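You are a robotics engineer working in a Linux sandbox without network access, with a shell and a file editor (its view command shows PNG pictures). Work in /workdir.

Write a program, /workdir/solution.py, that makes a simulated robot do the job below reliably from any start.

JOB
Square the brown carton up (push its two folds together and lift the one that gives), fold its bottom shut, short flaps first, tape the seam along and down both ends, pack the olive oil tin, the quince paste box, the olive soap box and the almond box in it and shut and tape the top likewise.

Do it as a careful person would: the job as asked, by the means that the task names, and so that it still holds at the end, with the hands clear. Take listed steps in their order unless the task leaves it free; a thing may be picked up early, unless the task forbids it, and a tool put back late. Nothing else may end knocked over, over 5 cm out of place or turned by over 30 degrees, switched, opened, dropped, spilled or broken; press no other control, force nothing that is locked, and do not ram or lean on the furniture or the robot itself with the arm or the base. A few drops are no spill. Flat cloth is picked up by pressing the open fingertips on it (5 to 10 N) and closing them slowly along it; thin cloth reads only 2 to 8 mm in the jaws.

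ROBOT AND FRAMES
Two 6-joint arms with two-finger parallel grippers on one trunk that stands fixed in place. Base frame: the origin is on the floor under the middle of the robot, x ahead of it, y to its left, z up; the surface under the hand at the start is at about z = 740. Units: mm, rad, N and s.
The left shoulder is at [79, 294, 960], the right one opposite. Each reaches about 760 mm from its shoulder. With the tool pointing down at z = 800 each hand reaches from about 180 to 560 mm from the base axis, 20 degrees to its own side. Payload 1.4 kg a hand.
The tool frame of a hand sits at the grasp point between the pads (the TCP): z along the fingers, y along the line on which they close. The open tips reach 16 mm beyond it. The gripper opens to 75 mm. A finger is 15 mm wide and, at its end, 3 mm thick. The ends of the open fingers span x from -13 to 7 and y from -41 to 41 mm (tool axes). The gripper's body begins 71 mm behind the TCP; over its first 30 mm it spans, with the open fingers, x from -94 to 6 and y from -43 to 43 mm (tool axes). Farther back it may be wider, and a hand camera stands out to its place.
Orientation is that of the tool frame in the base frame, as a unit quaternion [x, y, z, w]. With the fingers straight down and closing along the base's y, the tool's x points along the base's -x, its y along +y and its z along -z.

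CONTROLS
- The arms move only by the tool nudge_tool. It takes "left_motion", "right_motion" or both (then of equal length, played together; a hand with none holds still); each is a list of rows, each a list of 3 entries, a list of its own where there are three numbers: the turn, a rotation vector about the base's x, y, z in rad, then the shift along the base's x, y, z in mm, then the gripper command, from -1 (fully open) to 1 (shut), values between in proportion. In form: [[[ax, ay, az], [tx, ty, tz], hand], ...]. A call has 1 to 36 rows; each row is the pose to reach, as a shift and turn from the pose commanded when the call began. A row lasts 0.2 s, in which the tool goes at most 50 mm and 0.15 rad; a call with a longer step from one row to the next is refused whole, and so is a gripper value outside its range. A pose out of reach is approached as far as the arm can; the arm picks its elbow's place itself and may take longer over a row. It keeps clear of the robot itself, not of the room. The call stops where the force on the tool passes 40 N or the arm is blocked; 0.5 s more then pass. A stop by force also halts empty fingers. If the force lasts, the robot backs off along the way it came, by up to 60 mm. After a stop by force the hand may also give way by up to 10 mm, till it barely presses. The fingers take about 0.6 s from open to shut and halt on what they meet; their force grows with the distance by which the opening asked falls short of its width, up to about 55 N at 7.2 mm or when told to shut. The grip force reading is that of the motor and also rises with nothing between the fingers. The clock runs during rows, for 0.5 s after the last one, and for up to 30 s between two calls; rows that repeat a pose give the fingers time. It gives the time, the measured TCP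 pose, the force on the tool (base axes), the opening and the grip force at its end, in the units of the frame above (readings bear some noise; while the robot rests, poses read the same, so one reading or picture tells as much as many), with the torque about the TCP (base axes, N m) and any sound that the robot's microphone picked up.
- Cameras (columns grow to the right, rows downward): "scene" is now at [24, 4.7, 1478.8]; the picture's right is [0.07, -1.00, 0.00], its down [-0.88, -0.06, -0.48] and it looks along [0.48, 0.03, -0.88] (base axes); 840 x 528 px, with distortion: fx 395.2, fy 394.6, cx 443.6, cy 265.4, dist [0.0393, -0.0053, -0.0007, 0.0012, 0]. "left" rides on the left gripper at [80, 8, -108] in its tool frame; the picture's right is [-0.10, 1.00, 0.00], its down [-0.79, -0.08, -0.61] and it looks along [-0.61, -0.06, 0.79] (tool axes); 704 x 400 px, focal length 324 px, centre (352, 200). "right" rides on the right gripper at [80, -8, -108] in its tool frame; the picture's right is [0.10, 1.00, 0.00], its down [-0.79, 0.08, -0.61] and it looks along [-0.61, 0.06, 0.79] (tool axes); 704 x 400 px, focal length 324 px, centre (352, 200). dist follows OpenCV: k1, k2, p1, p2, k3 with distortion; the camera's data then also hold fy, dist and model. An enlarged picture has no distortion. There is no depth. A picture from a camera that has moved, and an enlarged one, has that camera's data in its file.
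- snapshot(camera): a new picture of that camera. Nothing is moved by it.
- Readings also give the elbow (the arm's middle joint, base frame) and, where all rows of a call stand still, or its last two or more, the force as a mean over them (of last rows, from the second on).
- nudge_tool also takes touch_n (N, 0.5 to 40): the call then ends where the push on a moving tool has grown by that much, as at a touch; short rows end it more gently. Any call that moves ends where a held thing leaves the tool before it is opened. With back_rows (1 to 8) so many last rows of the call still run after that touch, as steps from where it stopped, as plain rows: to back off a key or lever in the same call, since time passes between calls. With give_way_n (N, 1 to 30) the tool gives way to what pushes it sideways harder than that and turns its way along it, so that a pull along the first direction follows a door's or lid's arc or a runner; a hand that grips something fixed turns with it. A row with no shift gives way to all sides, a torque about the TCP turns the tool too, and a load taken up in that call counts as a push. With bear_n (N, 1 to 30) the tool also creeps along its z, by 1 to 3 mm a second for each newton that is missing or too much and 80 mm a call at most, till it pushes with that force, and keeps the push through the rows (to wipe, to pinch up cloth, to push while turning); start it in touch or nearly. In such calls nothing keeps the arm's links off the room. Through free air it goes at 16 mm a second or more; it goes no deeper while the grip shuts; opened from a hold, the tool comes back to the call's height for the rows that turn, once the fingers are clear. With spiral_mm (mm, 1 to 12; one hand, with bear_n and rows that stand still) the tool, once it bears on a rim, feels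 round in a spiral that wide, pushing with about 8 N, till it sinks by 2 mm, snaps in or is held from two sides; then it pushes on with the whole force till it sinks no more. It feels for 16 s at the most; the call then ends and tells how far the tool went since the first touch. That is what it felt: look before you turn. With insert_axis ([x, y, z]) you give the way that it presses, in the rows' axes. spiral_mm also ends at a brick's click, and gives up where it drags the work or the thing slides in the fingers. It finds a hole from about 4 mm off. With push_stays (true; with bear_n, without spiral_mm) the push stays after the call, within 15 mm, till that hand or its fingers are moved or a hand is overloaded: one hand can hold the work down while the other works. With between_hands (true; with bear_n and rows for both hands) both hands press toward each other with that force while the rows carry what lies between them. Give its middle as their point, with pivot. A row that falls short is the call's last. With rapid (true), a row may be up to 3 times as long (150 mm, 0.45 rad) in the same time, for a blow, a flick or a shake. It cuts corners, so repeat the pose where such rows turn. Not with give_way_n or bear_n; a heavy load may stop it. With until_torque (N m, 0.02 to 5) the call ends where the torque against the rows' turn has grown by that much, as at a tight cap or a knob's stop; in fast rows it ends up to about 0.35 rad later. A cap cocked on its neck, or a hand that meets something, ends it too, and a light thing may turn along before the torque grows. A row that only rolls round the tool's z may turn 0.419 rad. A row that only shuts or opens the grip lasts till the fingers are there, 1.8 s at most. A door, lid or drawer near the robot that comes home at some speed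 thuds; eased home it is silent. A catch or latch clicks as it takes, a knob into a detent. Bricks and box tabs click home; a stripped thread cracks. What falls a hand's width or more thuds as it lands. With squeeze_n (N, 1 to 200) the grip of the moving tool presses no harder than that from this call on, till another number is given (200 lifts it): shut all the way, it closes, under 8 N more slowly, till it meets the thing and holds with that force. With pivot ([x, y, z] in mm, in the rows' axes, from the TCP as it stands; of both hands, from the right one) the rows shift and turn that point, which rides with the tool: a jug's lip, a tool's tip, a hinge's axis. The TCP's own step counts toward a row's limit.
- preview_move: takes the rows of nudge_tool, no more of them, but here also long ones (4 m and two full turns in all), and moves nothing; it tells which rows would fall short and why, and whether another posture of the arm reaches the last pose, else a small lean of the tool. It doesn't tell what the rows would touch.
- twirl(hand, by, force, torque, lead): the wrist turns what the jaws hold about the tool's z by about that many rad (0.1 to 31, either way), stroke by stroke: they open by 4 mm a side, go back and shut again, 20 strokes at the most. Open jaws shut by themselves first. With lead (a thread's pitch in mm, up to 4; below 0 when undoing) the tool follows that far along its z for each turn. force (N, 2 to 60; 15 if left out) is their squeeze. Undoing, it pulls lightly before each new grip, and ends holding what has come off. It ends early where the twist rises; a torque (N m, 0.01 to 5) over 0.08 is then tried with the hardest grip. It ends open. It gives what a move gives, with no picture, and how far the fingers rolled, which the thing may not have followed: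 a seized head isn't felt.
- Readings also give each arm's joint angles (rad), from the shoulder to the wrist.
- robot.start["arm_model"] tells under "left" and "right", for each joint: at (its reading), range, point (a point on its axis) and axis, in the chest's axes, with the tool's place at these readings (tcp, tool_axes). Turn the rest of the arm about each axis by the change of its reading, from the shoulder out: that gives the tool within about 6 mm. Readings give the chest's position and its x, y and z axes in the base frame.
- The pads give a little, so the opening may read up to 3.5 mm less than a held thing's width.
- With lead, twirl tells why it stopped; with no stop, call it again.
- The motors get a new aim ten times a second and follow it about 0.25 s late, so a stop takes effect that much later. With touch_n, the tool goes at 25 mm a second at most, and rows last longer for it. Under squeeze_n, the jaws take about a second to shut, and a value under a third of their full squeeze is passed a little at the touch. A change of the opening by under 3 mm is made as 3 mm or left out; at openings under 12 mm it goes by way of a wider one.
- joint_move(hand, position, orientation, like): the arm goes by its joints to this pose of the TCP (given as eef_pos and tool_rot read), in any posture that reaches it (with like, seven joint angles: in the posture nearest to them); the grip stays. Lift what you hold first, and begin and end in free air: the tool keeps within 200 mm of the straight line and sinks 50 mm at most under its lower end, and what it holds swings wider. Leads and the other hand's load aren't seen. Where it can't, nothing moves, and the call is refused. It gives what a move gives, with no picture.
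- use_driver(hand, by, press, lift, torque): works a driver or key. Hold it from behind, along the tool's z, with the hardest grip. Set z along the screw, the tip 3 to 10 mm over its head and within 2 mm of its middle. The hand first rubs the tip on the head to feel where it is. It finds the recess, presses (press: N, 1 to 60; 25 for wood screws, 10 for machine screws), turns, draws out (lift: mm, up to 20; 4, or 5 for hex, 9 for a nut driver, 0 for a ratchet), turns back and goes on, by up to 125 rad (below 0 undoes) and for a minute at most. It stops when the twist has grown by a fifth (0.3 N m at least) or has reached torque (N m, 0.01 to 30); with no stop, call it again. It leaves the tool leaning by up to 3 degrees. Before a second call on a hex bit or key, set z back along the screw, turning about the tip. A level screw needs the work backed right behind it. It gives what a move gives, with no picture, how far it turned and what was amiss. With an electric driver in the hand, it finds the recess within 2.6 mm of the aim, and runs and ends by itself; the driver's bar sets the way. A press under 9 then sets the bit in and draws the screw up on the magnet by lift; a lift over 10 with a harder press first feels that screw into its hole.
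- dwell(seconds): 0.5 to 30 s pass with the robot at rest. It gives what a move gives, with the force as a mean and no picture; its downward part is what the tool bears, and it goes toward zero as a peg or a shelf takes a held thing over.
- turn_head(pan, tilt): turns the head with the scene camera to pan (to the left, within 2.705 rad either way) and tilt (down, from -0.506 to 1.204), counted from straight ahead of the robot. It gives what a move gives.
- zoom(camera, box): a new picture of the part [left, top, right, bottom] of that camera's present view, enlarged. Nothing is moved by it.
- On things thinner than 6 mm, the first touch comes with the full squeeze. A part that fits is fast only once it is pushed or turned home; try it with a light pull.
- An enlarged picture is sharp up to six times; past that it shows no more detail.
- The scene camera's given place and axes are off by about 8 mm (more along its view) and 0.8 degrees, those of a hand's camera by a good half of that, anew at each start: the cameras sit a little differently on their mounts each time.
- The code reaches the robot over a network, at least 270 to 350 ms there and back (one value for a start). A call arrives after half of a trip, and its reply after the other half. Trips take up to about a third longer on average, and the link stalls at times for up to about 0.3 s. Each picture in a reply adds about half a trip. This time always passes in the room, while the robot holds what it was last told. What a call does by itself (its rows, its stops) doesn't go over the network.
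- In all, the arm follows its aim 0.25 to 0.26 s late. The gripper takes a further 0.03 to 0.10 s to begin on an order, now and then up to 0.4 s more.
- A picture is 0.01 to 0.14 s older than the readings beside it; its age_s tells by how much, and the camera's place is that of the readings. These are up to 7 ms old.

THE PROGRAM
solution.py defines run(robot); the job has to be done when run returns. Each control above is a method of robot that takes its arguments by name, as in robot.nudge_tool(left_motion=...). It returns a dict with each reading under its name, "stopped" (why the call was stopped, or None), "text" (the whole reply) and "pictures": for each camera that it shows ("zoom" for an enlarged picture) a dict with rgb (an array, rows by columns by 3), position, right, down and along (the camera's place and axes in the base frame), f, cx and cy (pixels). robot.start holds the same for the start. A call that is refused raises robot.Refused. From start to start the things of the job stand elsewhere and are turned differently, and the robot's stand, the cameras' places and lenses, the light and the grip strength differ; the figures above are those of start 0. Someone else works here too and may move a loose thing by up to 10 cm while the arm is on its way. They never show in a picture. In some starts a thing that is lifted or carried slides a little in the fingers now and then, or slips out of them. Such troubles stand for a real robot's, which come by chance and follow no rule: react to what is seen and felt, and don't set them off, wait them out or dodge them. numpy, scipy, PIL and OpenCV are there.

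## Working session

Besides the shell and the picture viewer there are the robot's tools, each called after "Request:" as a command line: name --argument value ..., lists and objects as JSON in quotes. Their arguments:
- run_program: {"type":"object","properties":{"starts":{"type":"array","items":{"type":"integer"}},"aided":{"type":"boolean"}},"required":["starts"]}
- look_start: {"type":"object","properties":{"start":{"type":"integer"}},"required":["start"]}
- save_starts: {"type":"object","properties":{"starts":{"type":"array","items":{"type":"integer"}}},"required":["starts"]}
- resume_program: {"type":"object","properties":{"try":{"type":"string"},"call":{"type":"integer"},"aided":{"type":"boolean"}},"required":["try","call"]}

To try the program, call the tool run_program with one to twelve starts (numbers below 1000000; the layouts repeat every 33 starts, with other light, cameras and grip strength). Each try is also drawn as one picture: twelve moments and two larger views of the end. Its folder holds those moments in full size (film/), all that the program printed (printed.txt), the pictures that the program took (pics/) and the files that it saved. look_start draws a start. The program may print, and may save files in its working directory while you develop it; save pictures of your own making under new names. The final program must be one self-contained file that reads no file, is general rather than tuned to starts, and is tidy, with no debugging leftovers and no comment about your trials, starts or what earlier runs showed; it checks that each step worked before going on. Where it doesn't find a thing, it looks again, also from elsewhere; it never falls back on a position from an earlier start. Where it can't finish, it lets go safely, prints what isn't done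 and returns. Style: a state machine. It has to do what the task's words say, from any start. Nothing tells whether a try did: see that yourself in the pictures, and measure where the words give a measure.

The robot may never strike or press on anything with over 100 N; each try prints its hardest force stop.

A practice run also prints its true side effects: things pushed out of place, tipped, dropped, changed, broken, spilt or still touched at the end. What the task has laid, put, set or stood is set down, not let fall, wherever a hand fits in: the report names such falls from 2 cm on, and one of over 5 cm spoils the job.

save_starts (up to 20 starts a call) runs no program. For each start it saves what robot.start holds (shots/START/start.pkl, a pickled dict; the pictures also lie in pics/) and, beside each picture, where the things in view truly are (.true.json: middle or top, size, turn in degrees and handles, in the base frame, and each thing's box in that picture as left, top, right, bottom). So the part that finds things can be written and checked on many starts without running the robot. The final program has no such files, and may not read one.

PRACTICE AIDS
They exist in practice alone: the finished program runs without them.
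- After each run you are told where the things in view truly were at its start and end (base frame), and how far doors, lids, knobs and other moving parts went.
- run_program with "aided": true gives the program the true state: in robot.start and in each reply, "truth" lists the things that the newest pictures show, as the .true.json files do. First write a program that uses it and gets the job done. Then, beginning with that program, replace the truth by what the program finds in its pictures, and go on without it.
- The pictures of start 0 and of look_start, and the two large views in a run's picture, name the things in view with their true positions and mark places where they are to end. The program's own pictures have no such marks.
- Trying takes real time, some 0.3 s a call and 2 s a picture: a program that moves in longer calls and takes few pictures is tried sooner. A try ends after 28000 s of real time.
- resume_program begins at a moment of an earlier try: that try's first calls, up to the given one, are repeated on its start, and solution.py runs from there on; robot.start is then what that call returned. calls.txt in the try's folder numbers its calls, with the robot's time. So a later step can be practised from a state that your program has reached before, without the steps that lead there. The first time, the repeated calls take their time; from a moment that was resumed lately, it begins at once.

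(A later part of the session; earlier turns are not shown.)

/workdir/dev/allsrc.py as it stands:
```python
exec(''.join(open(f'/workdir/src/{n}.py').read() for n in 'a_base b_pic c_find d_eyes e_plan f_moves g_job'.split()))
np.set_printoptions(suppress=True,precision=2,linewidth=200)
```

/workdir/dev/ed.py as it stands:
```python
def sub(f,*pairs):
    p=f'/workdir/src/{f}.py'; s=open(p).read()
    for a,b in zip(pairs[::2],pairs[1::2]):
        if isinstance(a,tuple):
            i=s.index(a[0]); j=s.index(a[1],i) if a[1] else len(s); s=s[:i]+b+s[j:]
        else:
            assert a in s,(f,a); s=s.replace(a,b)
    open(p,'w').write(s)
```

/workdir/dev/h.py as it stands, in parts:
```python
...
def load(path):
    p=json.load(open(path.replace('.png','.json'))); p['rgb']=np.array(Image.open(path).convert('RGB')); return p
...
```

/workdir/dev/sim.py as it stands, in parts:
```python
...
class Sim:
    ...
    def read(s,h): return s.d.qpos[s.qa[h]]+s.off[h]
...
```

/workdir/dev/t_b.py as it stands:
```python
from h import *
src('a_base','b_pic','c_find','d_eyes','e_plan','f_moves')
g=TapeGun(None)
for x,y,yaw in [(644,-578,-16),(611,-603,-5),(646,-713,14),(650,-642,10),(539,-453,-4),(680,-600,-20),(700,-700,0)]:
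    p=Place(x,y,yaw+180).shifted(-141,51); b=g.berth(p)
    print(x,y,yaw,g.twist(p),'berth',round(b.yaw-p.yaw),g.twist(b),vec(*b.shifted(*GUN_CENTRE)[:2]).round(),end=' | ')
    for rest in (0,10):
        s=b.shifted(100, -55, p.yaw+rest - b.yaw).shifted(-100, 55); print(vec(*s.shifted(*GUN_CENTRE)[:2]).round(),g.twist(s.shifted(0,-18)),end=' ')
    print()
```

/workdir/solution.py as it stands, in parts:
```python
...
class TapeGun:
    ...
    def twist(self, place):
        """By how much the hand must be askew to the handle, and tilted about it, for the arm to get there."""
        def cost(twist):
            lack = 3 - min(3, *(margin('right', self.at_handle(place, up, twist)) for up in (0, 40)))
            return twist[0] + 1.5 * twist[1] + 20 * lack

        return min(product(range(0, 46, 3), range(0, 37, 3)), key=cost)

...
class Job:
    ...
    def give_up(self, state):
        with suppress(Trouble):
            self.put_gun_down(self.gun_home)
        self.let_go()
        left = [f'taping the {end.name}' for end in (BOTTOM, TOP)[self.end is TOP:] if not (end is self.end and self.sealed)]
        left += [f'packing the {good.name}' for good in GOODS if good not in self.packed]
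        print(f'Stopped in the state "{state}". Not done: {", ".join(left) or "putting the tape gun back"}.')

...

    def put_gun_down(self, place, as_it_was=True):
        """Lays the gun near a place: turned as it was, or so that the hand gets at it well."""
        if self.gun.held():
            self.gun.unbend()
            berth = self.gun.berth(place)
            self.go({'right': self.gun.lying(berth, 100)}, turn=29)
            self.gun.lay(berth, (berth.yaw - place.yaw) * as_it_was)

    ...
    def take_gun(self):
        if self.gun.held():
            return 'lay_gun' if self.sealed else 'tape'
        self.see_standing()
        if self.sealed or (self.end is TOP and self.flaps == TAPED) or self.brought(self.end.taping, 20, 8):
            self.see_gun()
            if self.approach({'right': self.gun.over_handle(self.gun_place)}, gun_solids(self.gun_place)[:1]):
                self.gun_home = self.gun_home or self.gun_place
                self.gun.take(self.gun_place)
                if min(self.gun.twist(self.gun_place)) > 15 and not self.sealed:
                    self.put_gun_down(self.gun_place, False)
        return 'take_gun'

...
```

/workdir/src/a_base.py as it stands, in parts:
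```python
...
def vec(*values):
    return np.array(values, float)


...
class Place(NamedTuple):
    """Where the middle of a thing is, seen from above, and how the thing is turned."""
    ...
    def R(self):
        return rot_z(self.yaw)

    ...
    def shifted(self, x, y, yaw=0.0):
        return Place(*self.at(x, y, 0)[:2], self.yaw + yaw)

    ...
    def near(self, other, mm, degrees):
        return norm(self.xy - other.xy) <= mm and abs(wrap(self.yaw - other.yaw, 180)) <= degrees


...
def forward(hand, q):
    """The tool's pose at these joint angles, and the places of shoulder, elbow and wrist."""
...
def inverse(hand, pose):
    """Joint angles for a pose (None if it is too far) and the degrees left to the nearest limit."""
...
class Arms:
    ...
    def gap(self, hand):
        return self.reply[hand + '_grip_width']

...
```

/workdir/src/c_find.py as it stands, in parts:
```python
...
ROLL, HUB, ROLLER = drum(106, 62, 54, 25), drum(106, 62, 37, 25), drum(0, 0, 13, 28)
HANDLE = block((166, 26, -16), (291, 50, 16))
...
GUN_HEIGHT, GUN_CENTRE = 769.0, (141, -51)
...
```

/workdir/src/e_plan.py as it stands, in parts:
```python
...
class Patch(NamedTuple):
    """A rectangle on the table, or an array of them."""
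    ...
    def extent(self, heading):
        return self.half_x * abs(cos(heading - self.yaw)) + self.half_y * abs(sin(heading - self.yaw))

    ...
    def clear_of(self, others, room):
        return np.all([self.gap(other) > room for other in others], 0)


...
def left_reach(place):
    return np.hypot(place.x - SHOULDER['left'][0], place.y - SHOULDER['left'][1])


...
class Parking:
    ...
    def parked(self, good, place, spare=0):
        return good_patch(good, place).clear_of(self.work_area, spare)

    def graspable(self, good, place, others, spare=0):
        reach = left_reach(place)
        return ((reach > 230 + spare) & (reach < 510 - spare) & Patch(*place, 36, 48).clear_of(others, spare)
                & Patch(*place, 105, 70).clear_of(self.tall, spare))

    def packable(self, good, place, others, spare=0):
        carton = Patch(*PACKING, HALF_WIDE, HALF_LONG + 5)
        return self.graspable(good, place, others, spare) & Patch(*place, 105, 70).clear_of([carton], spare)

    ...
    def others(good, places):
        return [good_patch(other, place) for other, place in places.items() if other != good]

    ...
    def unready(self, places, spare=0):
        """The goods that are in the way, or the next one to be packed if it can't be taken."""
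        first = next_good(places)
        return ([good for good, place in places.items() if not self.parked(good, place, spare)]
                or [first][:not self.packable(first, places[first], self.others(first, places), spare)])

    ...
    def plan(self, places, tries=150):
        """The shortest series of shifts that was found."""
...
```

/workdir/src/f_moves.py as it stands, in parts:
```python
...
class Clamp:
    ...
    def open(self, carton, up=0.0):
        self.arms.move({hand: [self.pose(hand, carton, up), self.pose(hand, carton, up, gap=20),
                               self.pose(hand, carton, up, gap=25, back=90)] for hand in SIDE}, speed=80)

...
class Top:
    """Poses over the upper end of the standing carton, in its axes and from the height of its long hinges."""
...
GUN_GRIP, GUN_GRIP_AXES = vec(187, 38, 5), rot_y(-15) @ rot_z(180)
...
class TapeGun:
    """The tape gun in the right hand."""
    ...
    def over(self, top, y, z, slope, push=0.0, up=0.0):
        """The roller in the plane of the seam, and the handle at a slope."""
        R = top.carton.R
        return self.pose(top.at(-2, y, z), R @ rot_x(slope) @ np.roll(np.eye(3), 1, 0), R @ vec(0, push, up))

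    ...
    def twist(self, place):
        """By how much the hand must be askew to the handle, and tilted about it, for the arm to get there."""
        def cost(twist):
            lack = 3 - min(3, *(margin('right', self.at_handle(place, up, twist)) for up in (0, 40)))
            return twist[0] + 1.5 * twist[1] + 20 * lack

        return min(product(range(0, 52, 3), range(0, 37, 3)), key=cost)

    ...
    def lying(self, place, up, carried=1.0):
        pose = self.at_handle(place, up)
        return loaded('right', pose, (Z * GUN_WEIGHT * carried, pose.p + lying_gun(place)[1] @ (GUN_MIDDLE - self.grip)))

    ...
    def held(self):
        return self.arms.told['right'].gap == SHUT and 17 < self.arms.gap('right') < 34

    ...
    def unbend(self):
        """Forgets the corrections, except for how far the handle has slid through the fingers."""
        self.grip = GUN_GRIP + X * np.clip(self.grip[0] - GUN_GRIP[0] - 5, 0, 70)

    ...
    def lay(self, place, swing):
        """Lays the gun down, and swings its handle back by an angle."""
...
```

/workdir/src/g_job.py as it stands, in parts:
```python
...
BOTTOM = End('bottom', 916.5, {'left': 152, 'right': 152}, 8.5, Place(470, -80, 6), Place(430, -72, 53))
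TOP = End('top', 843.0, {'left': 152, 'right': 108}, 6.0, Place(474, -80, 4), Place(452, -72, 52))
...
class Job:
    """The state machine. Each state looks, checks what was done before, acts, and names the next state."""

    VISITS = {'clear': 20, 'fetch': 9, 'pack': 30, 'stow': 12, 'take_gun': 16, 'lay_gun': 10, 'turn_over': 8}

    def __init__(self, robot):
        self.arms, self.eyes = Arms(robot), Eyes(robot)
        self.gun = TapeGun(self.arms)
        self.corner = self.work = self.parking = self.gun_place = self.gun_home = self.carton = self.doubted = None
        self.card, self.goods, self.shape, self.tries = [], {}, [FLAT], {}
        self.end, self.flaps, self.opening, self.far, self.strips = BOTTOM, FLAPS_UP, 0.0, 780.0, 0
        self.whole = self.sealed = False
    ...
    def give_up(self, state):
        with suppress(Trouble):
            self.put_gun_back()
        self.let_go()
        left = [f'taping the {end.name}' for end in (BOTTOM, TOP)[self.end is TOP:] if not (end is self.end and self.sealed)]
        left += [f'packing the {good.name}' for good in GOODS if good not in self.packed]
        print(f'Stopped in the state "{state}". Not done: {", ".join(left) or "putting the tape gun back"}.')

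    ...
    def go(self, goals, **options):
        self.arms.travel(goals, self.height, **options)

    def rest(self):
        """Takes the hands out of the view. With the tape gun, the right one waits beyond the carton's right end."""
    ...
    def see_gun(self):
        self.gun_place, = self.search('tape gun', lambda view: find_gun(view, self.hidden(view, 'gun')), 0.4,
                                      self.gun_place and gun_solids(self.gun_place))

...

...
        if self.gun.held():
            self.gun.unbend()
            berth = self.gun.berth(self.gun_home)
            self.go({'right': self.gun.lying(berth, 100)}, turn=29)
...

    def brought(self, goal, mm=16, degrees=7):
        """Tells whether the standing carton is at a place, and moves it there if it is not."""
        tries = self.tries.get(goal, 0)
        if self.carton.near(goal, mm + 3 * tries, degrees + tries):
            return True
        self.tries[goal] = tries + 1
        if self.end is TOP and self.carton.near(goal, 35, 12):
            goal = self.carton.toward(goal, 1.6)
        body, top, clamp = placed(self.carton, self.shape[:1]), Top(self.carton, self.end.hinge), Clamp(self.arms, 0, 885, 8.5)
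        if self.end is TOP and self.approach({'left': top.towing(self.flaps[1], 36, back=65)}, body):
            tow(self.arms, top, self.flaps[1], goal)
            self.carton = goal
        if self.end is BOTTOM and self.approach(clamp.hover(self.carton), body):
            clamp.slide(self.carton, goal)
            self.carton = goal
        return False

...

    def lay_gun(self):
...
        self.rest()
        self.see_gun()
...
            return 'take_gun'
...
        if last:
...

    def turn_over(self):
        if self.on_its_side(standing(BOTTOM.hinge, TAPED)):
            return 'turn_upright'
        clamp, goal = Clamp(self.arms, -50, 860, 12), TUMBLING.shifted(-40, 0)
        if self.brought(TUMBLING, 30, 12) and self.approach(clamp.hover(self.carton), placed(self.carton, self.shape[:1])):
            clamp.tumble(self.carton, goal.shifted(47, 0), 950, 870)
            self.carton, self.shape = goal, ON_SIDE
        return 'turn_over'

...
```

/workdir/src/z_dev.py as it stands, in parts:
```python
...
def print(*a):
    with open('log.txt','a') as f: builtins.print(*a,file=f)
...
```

Request:
resume_program --try "156_start63" --call 144 --aided true

```text
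start 63: the program ran to its end; ended at 613 s after 104 calls; force stops 0; side effects: none; picture: runs/161_start63/film.png
truly, at the start (base frame, mm): brown carton middle [452.0, -75.0, 742.0], turned -72.0 degrees; olive oil tin middle [492.0, 117.0, 759.0], turned 8.0 degrees; brown carton inside top [410.0, -89.0, 818.0], turned -72.0 degrees; quince paste box middle [454.0, 220.0, 756.0], turned 169.0 degrees; olive soap box middle [687.0, 134.0, 755.0], turned 128.0 degrees; almond box middle [700.0, 265.0, 759.0], turned 65.0 degrees; brown carton left bottom flap middle [361.0, -67.0, 748.0], turned to 0.0 degrees (shut 90.0, open 0.0); brown carton front bottom flap middle [368.0, -102.0, 742.0], turned to 0.0 degrees (shut 90.0, open 0.0); brown carton back bottom flap middle [413.0, -245.0, 751.0], turned to 0.0 degrees (shut 90.0, open 0.0); brown carton left wall middle [442.0, -42.0, 748.0], turned to 2.0 degrees (shut 90.0, open 0.0); brown carton back wall middle [498.0, -218.0, 751.0], turned to 178.0 degrees (shut 90.0, open 0.0); brown carton left top flap middle [523.0, -16.0, 748.0], turned to 0.0 degrees (shut 90.0, open 0.0); brown carton front top flap middle [537.0, -48.0, 742.0], turned to 0.0 degrees (shut 90.0, open 0.0); brown carton back top flap middle [582.0, -191.0, 751.0], turned to 0.0 degrees (shut 90.0, open 0.0)
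truly, at the end (base frame, mm): brown carton middle [402.0, -146.0, 866.0], turned -27.0 degrees; olive oil tin middle [570.0, 281.0, 759.0], turned 0.0 degrees; brown carton inside top [436.0, -78.0, 911.0], turned -27.0 degrees; quince paste box middle [440.0, 284.0, 756.0], turned 180.0 degrees; olive soap box middle [447.0, 394.0, 755.0], turned 156.0 degrees; almond box middle [700.0, 265.0, 759.0], turned 65.0 degrees
truly, parts that move: brown carton left bottom flap turns from 90 (shut) to 0 (open) degrees: 0 at the start, 0 to 94.6 on the way, 94.5 at the end; brown carton front bottom flap turns from 90 (shut) to 0 (open) degrees: 0 at the start, 0 to 90.4 on the way, 90.4 at the end; brown carton back bottom flap turns from 90 (shut) to 0 (open) degrees: 0 at the start, 0 to 90.4 on the way, 90.3 at the end; brown carton left wall turns from 90 (shut) to 0 (open) degrees: 2 at the start, 2 to 87.5 on the way, 87.5 at the end; brown carton back wall turns from 90 (shut) to 0 (open) degrees: 178 at the start, 92.5 to 178 on the way, 92.5 at the end; brown carton left top flap turns from 90 (shut) to 0 (open) degrees: 0 at the start, 0 to 0 on the way, 0 at the end; brown carton front top flap turns from 90 (shut) to 0 (open) degrees: 0 at the start, -0.5 to 1 on the way, 0.4 at the end; brown carton back top flap turns from 90 (shut) to 0 (open) degrees: 0 at the start, -0.2 to 1.2 on the way, -0.2 at the end
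```

```bash
cd /workdir; cat runs/161*/log.txt | grep -v heard | cut -c1-200
```

```text
[144 t0] survey
[144 t0] take_gun
    carton [427. -74.  56.] err [ 1.1 -2.8  0. ] g0.88  t90 fbf=52 
    gun [ 644.  -580.5  -14.5] no truth
[153 t372] take_gun
[153 t372] tape
    roller off [ 7.4 -6.7  7.7] slope 87 tilt 90
    roller err [-2.8  1.2 -0.5] across [-2.6  0.4 -1.2]
    carton [427. -74.  56.] err [ 1.9 -2.8  0.4] g0.89 [50.8] t90 bbf=48 bw=93 fbf=52 lbf=95 lw=87 rbf=92 rtf=-0 rw=87 
[188 t460] check_tape
    carton [437. -78.  63.] err [ 1.8 -2.6  0.3] g0.95 [85.8] t90 bbf=90 bw=92 fbf=90 ftf=0 lbf=94 lw=88 rbf=92 rtf=-0 rw=88 
[190 t466] lay_gun
    gun [ 631. -546.   10.] err [ 0.  -0.5 -0.5] g0.67 tilt0 
[199 t494] take_gun
    carton [437. -78.  63.] err [ 1.8 -2.6  0.5] g0.95  t90  
    gun [ 631. -546.   10.] err [ 0.1 -1.2  0.5] g0.66 tilt0 
[207 t512] take_gun
[207 t512] lay_gun
    gun [ 639. -539.   11.] err [ 0.6 -1.8  0.5] g0.68 tilt0 
[215 t533] take_gun
    carton [437. -78.  63.] err [ 1.8 -2.6  0.3] g0.95  t90  
    gun [ 639. -539.   11.] err [ 0.3 -1.7  1. ] g0.68 tilt0 
[223 t551] take_gun
[223 t551] lay_gun
    gun [ 646.4 -538.    11. ] no truth
[231 t573] take_gun
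    carton [437. -78.  63.] err [ 1.8 -2.6  0.5] g0.95  t90  
    gun [ 646.2 -538.1   11. ] no truth
[239 t589] take_gun
[239 t589] lay_gun
    gun [ 647.8 -541.8    5.5] no truth
[247 t611] turn_over
    [436.8 -77.7  63. ] 
Done.
```

```bash
cd /workdir/dev; python3 - <<'E'
from ed import sub
sub('f_moves',"product(range(0, 46, 3), range(0, 37, 3))","product(range(0, 52, 3), range(0, 37, 3))")
sub('g_job',"""                if min(self.gun.twist(self.gun_place)) > 15 and not self.sealed:
                    self.put_gun_down(self.gun_place, False)
""","",("    def put_gun_down(","    def brought("),'''    def put_gun_back(self, for_good=True):
        """Lays the gun where it was. While it is still needed, it stays turned so that the hand gets at it well."""
        if self.gun.held():
            self.gun.unbend()
            berth = self.gun.berth(self.gun_home)
            self.go({'right': self.gun.lying(berth, 100)}, turn=29)
            self.gun.lay(berth, (berth.yaw - self.gun_home.yaw) * for_good)

''',"self.put_gun_down(self.gun_home)","self.put_gun_back()",
("    def lay_gun(self):","    def turn_over(self):"),'''    def lay_gun(self):
        last = self.sealed and self.end is TOP
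        self.put_gun_back(last)
        self.rest()
        self.see_gun()
        if not self.sealed:
            return 'take_gun'
        now, home = (place.shifted(*GUN_CENTRE) for place in (self.gun_place, self.gun_home))
        if last:
            return 'done' if now.near(home, 42, 26) else 'take_gun'
        return 'turn_over' if now.near(home, 70, 55) else 'take_gun'

''',"'turn_over': 8}","'lay_gun': 10, 'turn_over': 8}")
E
python3 t_b.py; cat > t_c.py <<'E'
exec(open('/workdir/dev/allsrc.py').read())
import pickle,sys
class U(pickle.Unpickler):
    def persistent_load(s,k): return None if k=='spy' else globals()[k]
state,d,_=U(open('/workdir/runs/156_start67/state_93.pkl','rb')).load()
P=d['parking']; G=d['goods']; print(d['corner'],d['work'],P.carton)
for g,p in G.items(): print(g.name,vec(*p),P.parked(g,p),P.parked(g,p,5),P.graspable(g,p,P.others(g,G)),P.packable(g,p,P.others(g,G)),P.packable(g,p,P.others(g,G),5),[round(float(Patch(*p,36,48).gap(o)),1) for o in P.others(g,G)])
print(P.unready(G),P.plan(G))
E
python3 t_c.py
```

```text
644 -578 -16 (48, 12) berth 46 (0, 24) [ 657. -588.] | [ 650. -557.] (51, 9) [ 649. -564.] (42, 9) 
611 -603 -5 (33, 9) berth 32 (0, 18) [ 619. -607.] | [ 613. -585.] (36, 3) [ 613. -592.] (24, 6) 
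646 -713 14 (0, 36) berth 6 (0, 36) [ 642. -696.] | [ 641. -692.] (9, 30) [ 644. -698.] (0, 33) 
650 -642 10 (15, 27) berth 16 (0, 27) [ 651. -631.] | [ 646. -620.] (18, 18) [ 649. -627.] (9, 21) 
539 -453 -4 (42, 0) berth 36 (0, 0) [ 548. -477.] | [ 539. -453.] (42, 0) [ 540. -460.] (30, 0) 
680 -600 -20 (51, 21) berth 48 (0, 36) [ 693. -612.] | [ 688. -579.] (51, 36) [ 686. -586.] (45, 21) 
700 -700 0 (15, 36) berth 14 (0, 36) [ 702. -688.] | [ 700. -678.] (18, 36) [ 701. -685.] (6, 36) 
[340. 328.] Place(x=508, y=np.float64(-105.0), yaw=0) Patch(x=np.float64(514.75), y=np.float64(-269.375), yaw=np.float64(14.0), half_x=126, half_y=187)
almond box [677.65 238.23  30.  ] True True False False False [208.2, 35.5, 126.7]
olive oil tin [386.68 265.42  90.76] True True True True True [189.3, 94.4, 7.6]
quince paste box [559.13 267.72  87.75] True True True True True [18.3, 95.1, 15.2]
olive soap box [470.25 277.82  87.75] True True True True True [107.5, 6.4, 13.2]
[] []
```

```bash
cd /workdir/dev; python3 - <<'E'
from ed import sub
sub('e_plan',"""        length = np.hypot(goal.x - start.x, goal.y - start.y) + patch.extent(way)
""","""        distance = np.hypot(goal.x - start.x, goal.y - start.y)
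        length = distance + patch.extent(way)
""","""        return lane.clear_of(others + [self.carton], 2) & (left_reach(goal) > 260) & (left_reach(goal) < 680)""",
"""        return lane.clear_of(others + [self.carton], 2) & (distance > 35) & (abs(left_reach(goal) - 470) < 210)""",
"""        if not self.unready(places):
            return None""","""        if not self.unready(places, -3):
            return None""","def unready(self, places, spare=0):","def unready(self, places, spare):")
E
head -50 t_plan.py; head -30 dry.py
```

```text
from t_find import *
src('e_plan')
import pickle
def scene(i):
    D=load(sorted(glob.glob(f'/workdir/shots/{i}/pics/*_scene.png'))[0]); v=View(D,np.zeros(6),white_point(Picture(D))); tb=find_table(v)
    L=layout(i); t=L.get('brown carton')
    if t: fl=Place(*t['centre'][:2],t['yaw']).shifted(75,0,90)
    else: fl=find_flat(v,1-v.mask([block((tb[0]-20,tb[1]-1400,740),(tb[0]+600,tb[1]+20,790))]))[1]
    return tb,tuple(fl),{g.name:(*L[g.name]['centre'][:2],L[g.name]['yaw']) for g in GOODS if g.name in L}
if not os.path.exists('scenes.pkl'): pickle.dump([scene(i) for i in range(33)],open('scenes.pkl','wb'))
rng=np.random.default_rng(1); ims=[]
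for i,(tb,fl,G) in enumerate(pickle.load(open('scenes.pkl','rb'))):
    fl=Place(*fl); P={g:Place(*G[g.name]) for g in GOODS if g.name in G}; work=Place(472,np.clip(tb[1]-440,-105,-60),0); t0=time.time(); o=''
    im=np.full((150,190,3),255,np.uint8); px=lambda x,y:(int((560-y)/5),int((900-x)/5))
    def dr(p,c,t=1): cv2.polylines(im,[np.array([px(*Place(*p[:3]).at(a*p.half_x,b*p.half_y,0)[:2]) for a,b in((1,1),(1,-1),(-1,-1),(-1,1))])],True,c,t)
    dr(flat_patch(fl),(150,100,0)); dr(Patch(tb[0]+300,tb[1]-700,0,300,700),(0,150,0)); [dr(good_patch(g,p),(170,170,170)) for g,p in P.items()]
    try:
      for stage,pk in enumerate([Parking(tb,work,flat_patch(fl),[]),Parking(tb,None,Patch(*PACKING,78,118),[Patch(*PACKING,78,118)])]):
        while P and len(o)<40:
            pl=pk.next_shift(P)
            if not pl:
                if stage==0: [dr(good_patch(g,p),(255,0,0) if g==TIN else (0,0,255)) for g,p in P.items()]; o+=' |'; break
                del P[next(g for g in GOODS if g in P)]; o+='.'; continue
            s=pl; o+=' '+('c' if s.carried else 'd')+s.good.name.split()[-2][0]; cv2.line(im,px(*P[s.good][:2]),px(*s.goal[:2]),(0,200,200) if s.carried else (200,0,200))
            P[s.good]=Place(*(np.array(s.goal)+rng.normal(0,1,3)*((3,3,3) if s.carried else (7,7,10))))
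    except Trouble as e: o+=' FAIL'
    print(f'{i}:{o.replace(" ","")}',end=' '); ims.append(label(im,i))
save(ims,7)
"""dry run of solution.py with a perfect fake robot: reports reach trouble and arm distances"""
import sys,pickle,os,numpy as np,json
sys.path.insert(0,'/workdir')
from scipy.spatial.transform import Rotation as Ro
os.chdir('/tmp')
import solution as S, builtins
from solution import *
print=builtins.print
exec(open('/workdir/dev/col.py').read())
S.print=lambda *a: builtins.print(*a) if a and str(a[0]).startswith(('!!','MARK')) else None
class Fake:
    class Refused(Exception): pass
    def __init__(s,p,R,truth):
        s.p=dict(p); s.R=dict(R); s.truth=truth; s.t=0; s.start=s.reply()
    def reply(s):
        r={'t':s.t,'stopped':None,'text':'','truth':s.truth,'pictures':{c:None for c in('scene','left','right')}}
        for h in s.p: r.update({h+'_eef_pos':s.p[h],h+'_tool_rot':Ro.from_matrix(s.R[h]).as_quat(),h+'_grip_width':20,h+'_grip_force':0,h+'_contact_force':[0,0,0],h+'_torque':[0,0,0]})
        return r
    def snapshot(s,**k): return s.reply()
    def dwell(s,**k): return s.reply()
    def zoom(s,**k): return s.reply()
    def nudge_tool(s,**k):
        p0,R0=dict(s.p),dict(s.R); n=max(len(k.get(h+'_motion',[])) for h in s.p); s.t+=n*0.2+0.9; d=999; base=999; low=999; m={h:9 for h in s.p}
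        for i in range(n):
            for h in s.p:
                if h+'_motion' in k: w=k[h+'_motion'][i]; s.p[h]=p0[h]+w[1]; s.R[h]=Ro.from_rotvec(w[0]).as_matrix()@R0[h]
            cs={h:capsules(h,s.p[h],s.R[h],30) for h in s.p}
            for h in cs: m[h]=min(m[h],cs[h][1])
            for h in s.p:
                P=cloud(s.p[h],s.R[h],30); base=min(base,boxgap(P,A(-200,-450,800),A(170,450,860))); low=min(low,P[np.linalg.norm(P-s.p[h],axis=1)>60,2].min()-740)
```

```bash
cd /workdir/dev; sed -i 's/work=Place(472,/work=Place(495,/; s/rng.normal(0,1,3)\*((3,3,3) if s.carried else (7,7,10))/rng.normal(0,1,3)*((5,5,4) if s.carried else (8,8,10))/' t_plan.py; time timeout 550 python3 t_plan.py
```

```text
0:cocs|.... 1:dpcpdadocsdoco|...da. 2:dodadpds|.dpdsdp..da. 3:dsco|...da. 4:cpdodscacodaca|..ds.. 5:cadscocp|.... 6:cpdadsco|.... 7:cpcadsdodoco|..cads.. 8:dscocp|...da. 9:cocpdads|..ds.da. 10:cpdscoda|.... 11:dsdaco|..ds.. 12:cpdacods|..ds.. 13:cpcocpdsda|..cads.. 14:cadsco|.... 15:cpcsdaco|.... 16:dadscocp|...da. 17:dadsdodacpds|...da. 18:dacods|.... 19:cpdadsco|.... 20:dacscp|.... 21:dscpdacpco|.... 22:cocadpds|.... 23:cpdacsco|...da. 24:cocpdsda|..ca.. 25:dodacocpds|..cads.. 26:cods|...da. 27:cpcocads|.... 28:dscpcoda|...da. 29:dpcacocs|.dadp... 30:dscocp|...da. 31:cpdscoda|.... 32:dsdpdadsdococpco|..ds.da. 
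real	3m4.554s
user	3m1.895s
sys	0m0.137s
```

```bash
cd /workdir/dev; cat > t_p.py <<'E'
exec(open('/workdir/dev/allsrc.py').read())
np.set_printoptions(precision=0)
g=TapeGun(None)
for end in (BOTTOM,TOP):
    w=g.over(Top(end.taping,end.hinge),-185,65,86); print(end.name,w.p,inverse('right',w))
def show(P,n=''):
    G=P.R@GUN_GRIP_AXES.T; r=P.p-G@GUN_GRIP; pts=np.concatenate([r+S@G.T for S in (ROLL,HANDLE,ROLLER)])
    print(n,P.p,inverse('right',P)[0],'roller',r,'tilt',round(np.degrees(np.arccos(-G[2,2]))),'low',round(pts[:,2].min()),'maxy',round(pts[:,1].max()),'maxx',round(pts[:,0].max()))
home=Place(560,-600,190).shifted(-141,51); a=g.lying(home,100); show(a,'lift')
w=g.over(Top(BOTTOM.taping,BOTTOM.hinge),-185,65,86)
q0,q1=inverse('right',a)[0],inverse('right',w)[0]
for s in np.linspace(0,1,7): show(forward('right',q0+(q1-q0)*s)[0])
for yaw in (220,270,320,360,400):
    p=Place(480,-480,yaw).shifted(-187,38); show(g.lying(p,70),yaw)
top=Top(BOTTOM.taping,BOTTOM.hinge)
for y,z in ((-300,-110),(-260,-100),(-230,0)): show(g.over(top,y,z,86),(y,z))
E
python3 t_p.py; grep -h -B1 -A3 -E 'left the tool|held thing|slipped|fell' ../runs/1[2-5]*/log.txt | grep -E '>>' | cut -c1-130 | sort | uniq -c | sort -rn | head -20
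```

```text
bottom [ 599. -194. 1206.] (array([ -1.,  26.,  53.,  28.,  38., -24.]), np.float64(23.49963492865819))
top [ 622. -197. 1135.] (array([ -2.,  26.,  70.,  10.,  39., -23.]), np.float64(36.89797534535511))
lift [ 531. -623.  891.] [-43.  65.  31.  74.  73. 112.] roller [ 715. -576.  913.] tilt 5 low 872 maxy -512 maxx 730
 [ 531. -623.  891.] [-43.  65.  31.  74.  73. 112.] roller [ 715. -576.  913.] tilt 5 low 872 maxy -512 maxx 730
 [ 579. -550.  947.] [-36.  58.  35.  66.  67.  90.] roller [ 707. -416.  989.] tilt 22 low 911 maxy -400 maxx 730
 [ 606. -475. 1000.] [-29.  52.  38.  59.  61.  67.] roller [ 646. -289. 1024.] tilt 39 low 934 maxy -275 maxx 674
 [ 619. -401. 1049.] [-22.  46.  42.  51.  55.  44.] roller [ 573. -218. 1019.] tilt 57 low 948 maxy -202 maxx 666
 [ 622. -330. 1097.] [-15.  39.  46.  43.  50.  22.] roller [ 532. -195.  995.] tilt 72 low 968 maxy -174 maxx 678
 [ 616. -262. 1148.] [-8. 33. 50. 36. 44. -1.] roller [ 545. -195.  984.] tilt 85 low 969 maxy -168 maxx 657
 [ 599. -194. 1206.] [ -1.  26.  53.  28.  38. -24.] roller [ 600. -183. 1016.] tilt 94 low 1001 maxy -153 maxx 688
220 [ 494. -479.  854.] [-34.  39.  87.  46.  72. 107.] roller [ 660. -387.  874.] tilt 5 low 835 maxy -354 maxx 675
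270 [ 481. -472.  851.] [-32.  62.  45.  82.  75.  57.] roller [ 520. -285.  865.] tilt 3 low 831 maxy -271 maxx 534
320 [ 473. -468.  854.] [-34.  71.  31.  89.  55.  -2.] roller [ 351. -322.  875.] tilt 35 low 791 maxy -299 maxx 561
360 [ 476. -485.  848.] [-15.  69.  32.  89. 103. -47.] roller [ 299. -556.  857.] tilt 2 low 828 maxy -417 maxx 569
400 [ 475. -487.  851.] [-14.  65.  40.  85. 105. -53.] roller [ 308. -579.  864.] tilt 3 low 833 maxy -409 maxx 562
(-300, -110) [ 697. -263. 1035.] [ -9.  49.  53.   9.  31. -29.] roller [ 697. -255.  844.] tilt 94 low 829 maxy -225 maxx 786
(-260, -100) [ 665. -239. 1043.] [ -6.  39.  70.   1.  33. -27.] roller [ 666. -230.  853.] tilt 94 low 838 maxy -200 maxx 755
(-230, 0) [ 637. -221. 1143.] [ -5.  32.  58.  18.  35. -26.] roller [ 638. -211.  952.] tilt 94 low 937 maxy -181 maxx 726
      1    >> 427 stopped in row 5 (left hand): the held thing left the tool; the commanded pose is now the measured one
      1    >> 415 stopped in row 6 (left hand): the held thing left the tool; the commanded pose is now the measured one
      1    >> 413 heard: thud stopped in row 16 (right hand): the held thing left the tool; the commanded pose is now the measured one
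      1    >> 407 stopped in row 4 (right hand): the held thing left the tool; the commanded pose is now the measured one
      1    >> 403 stopped in row 8 (left hand): the held thing left the tool; the commanded pose is now the measured one
      1    >> 391 stopped in row 9 (left hand): the held thing left the tool; the commanded pose is now the measured one
      1    >> 379 stopped in row 5 (left hand): the held thing left the tool; the commanded pose is now the measured one
      1    >> 372 stopped in row 5 (left hand): the held thing left the tool; the commanded pose is now the measured one
      1    >> 367 stopped in row 5 (left hand): the held thing left the tool; the commanded pose is now the measured one
      1    >> 367 heard: thud stopped in row 36 (right hand): the held thing left the tool; the commanded pose is now the measured one
      1    >> 347 stopped in row 6 (left hand): the held thing left the tool; the commanded pose is now the measured one
      1    >> 177 heard: thud stopped in row 4 (right hand): the held thing left the tool; the commanded pose is now the measured one
      1    >> 160 heard: thud stopped in row 4 (right hand): the held thing left the tool; the commanded pose is now the measured one
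```

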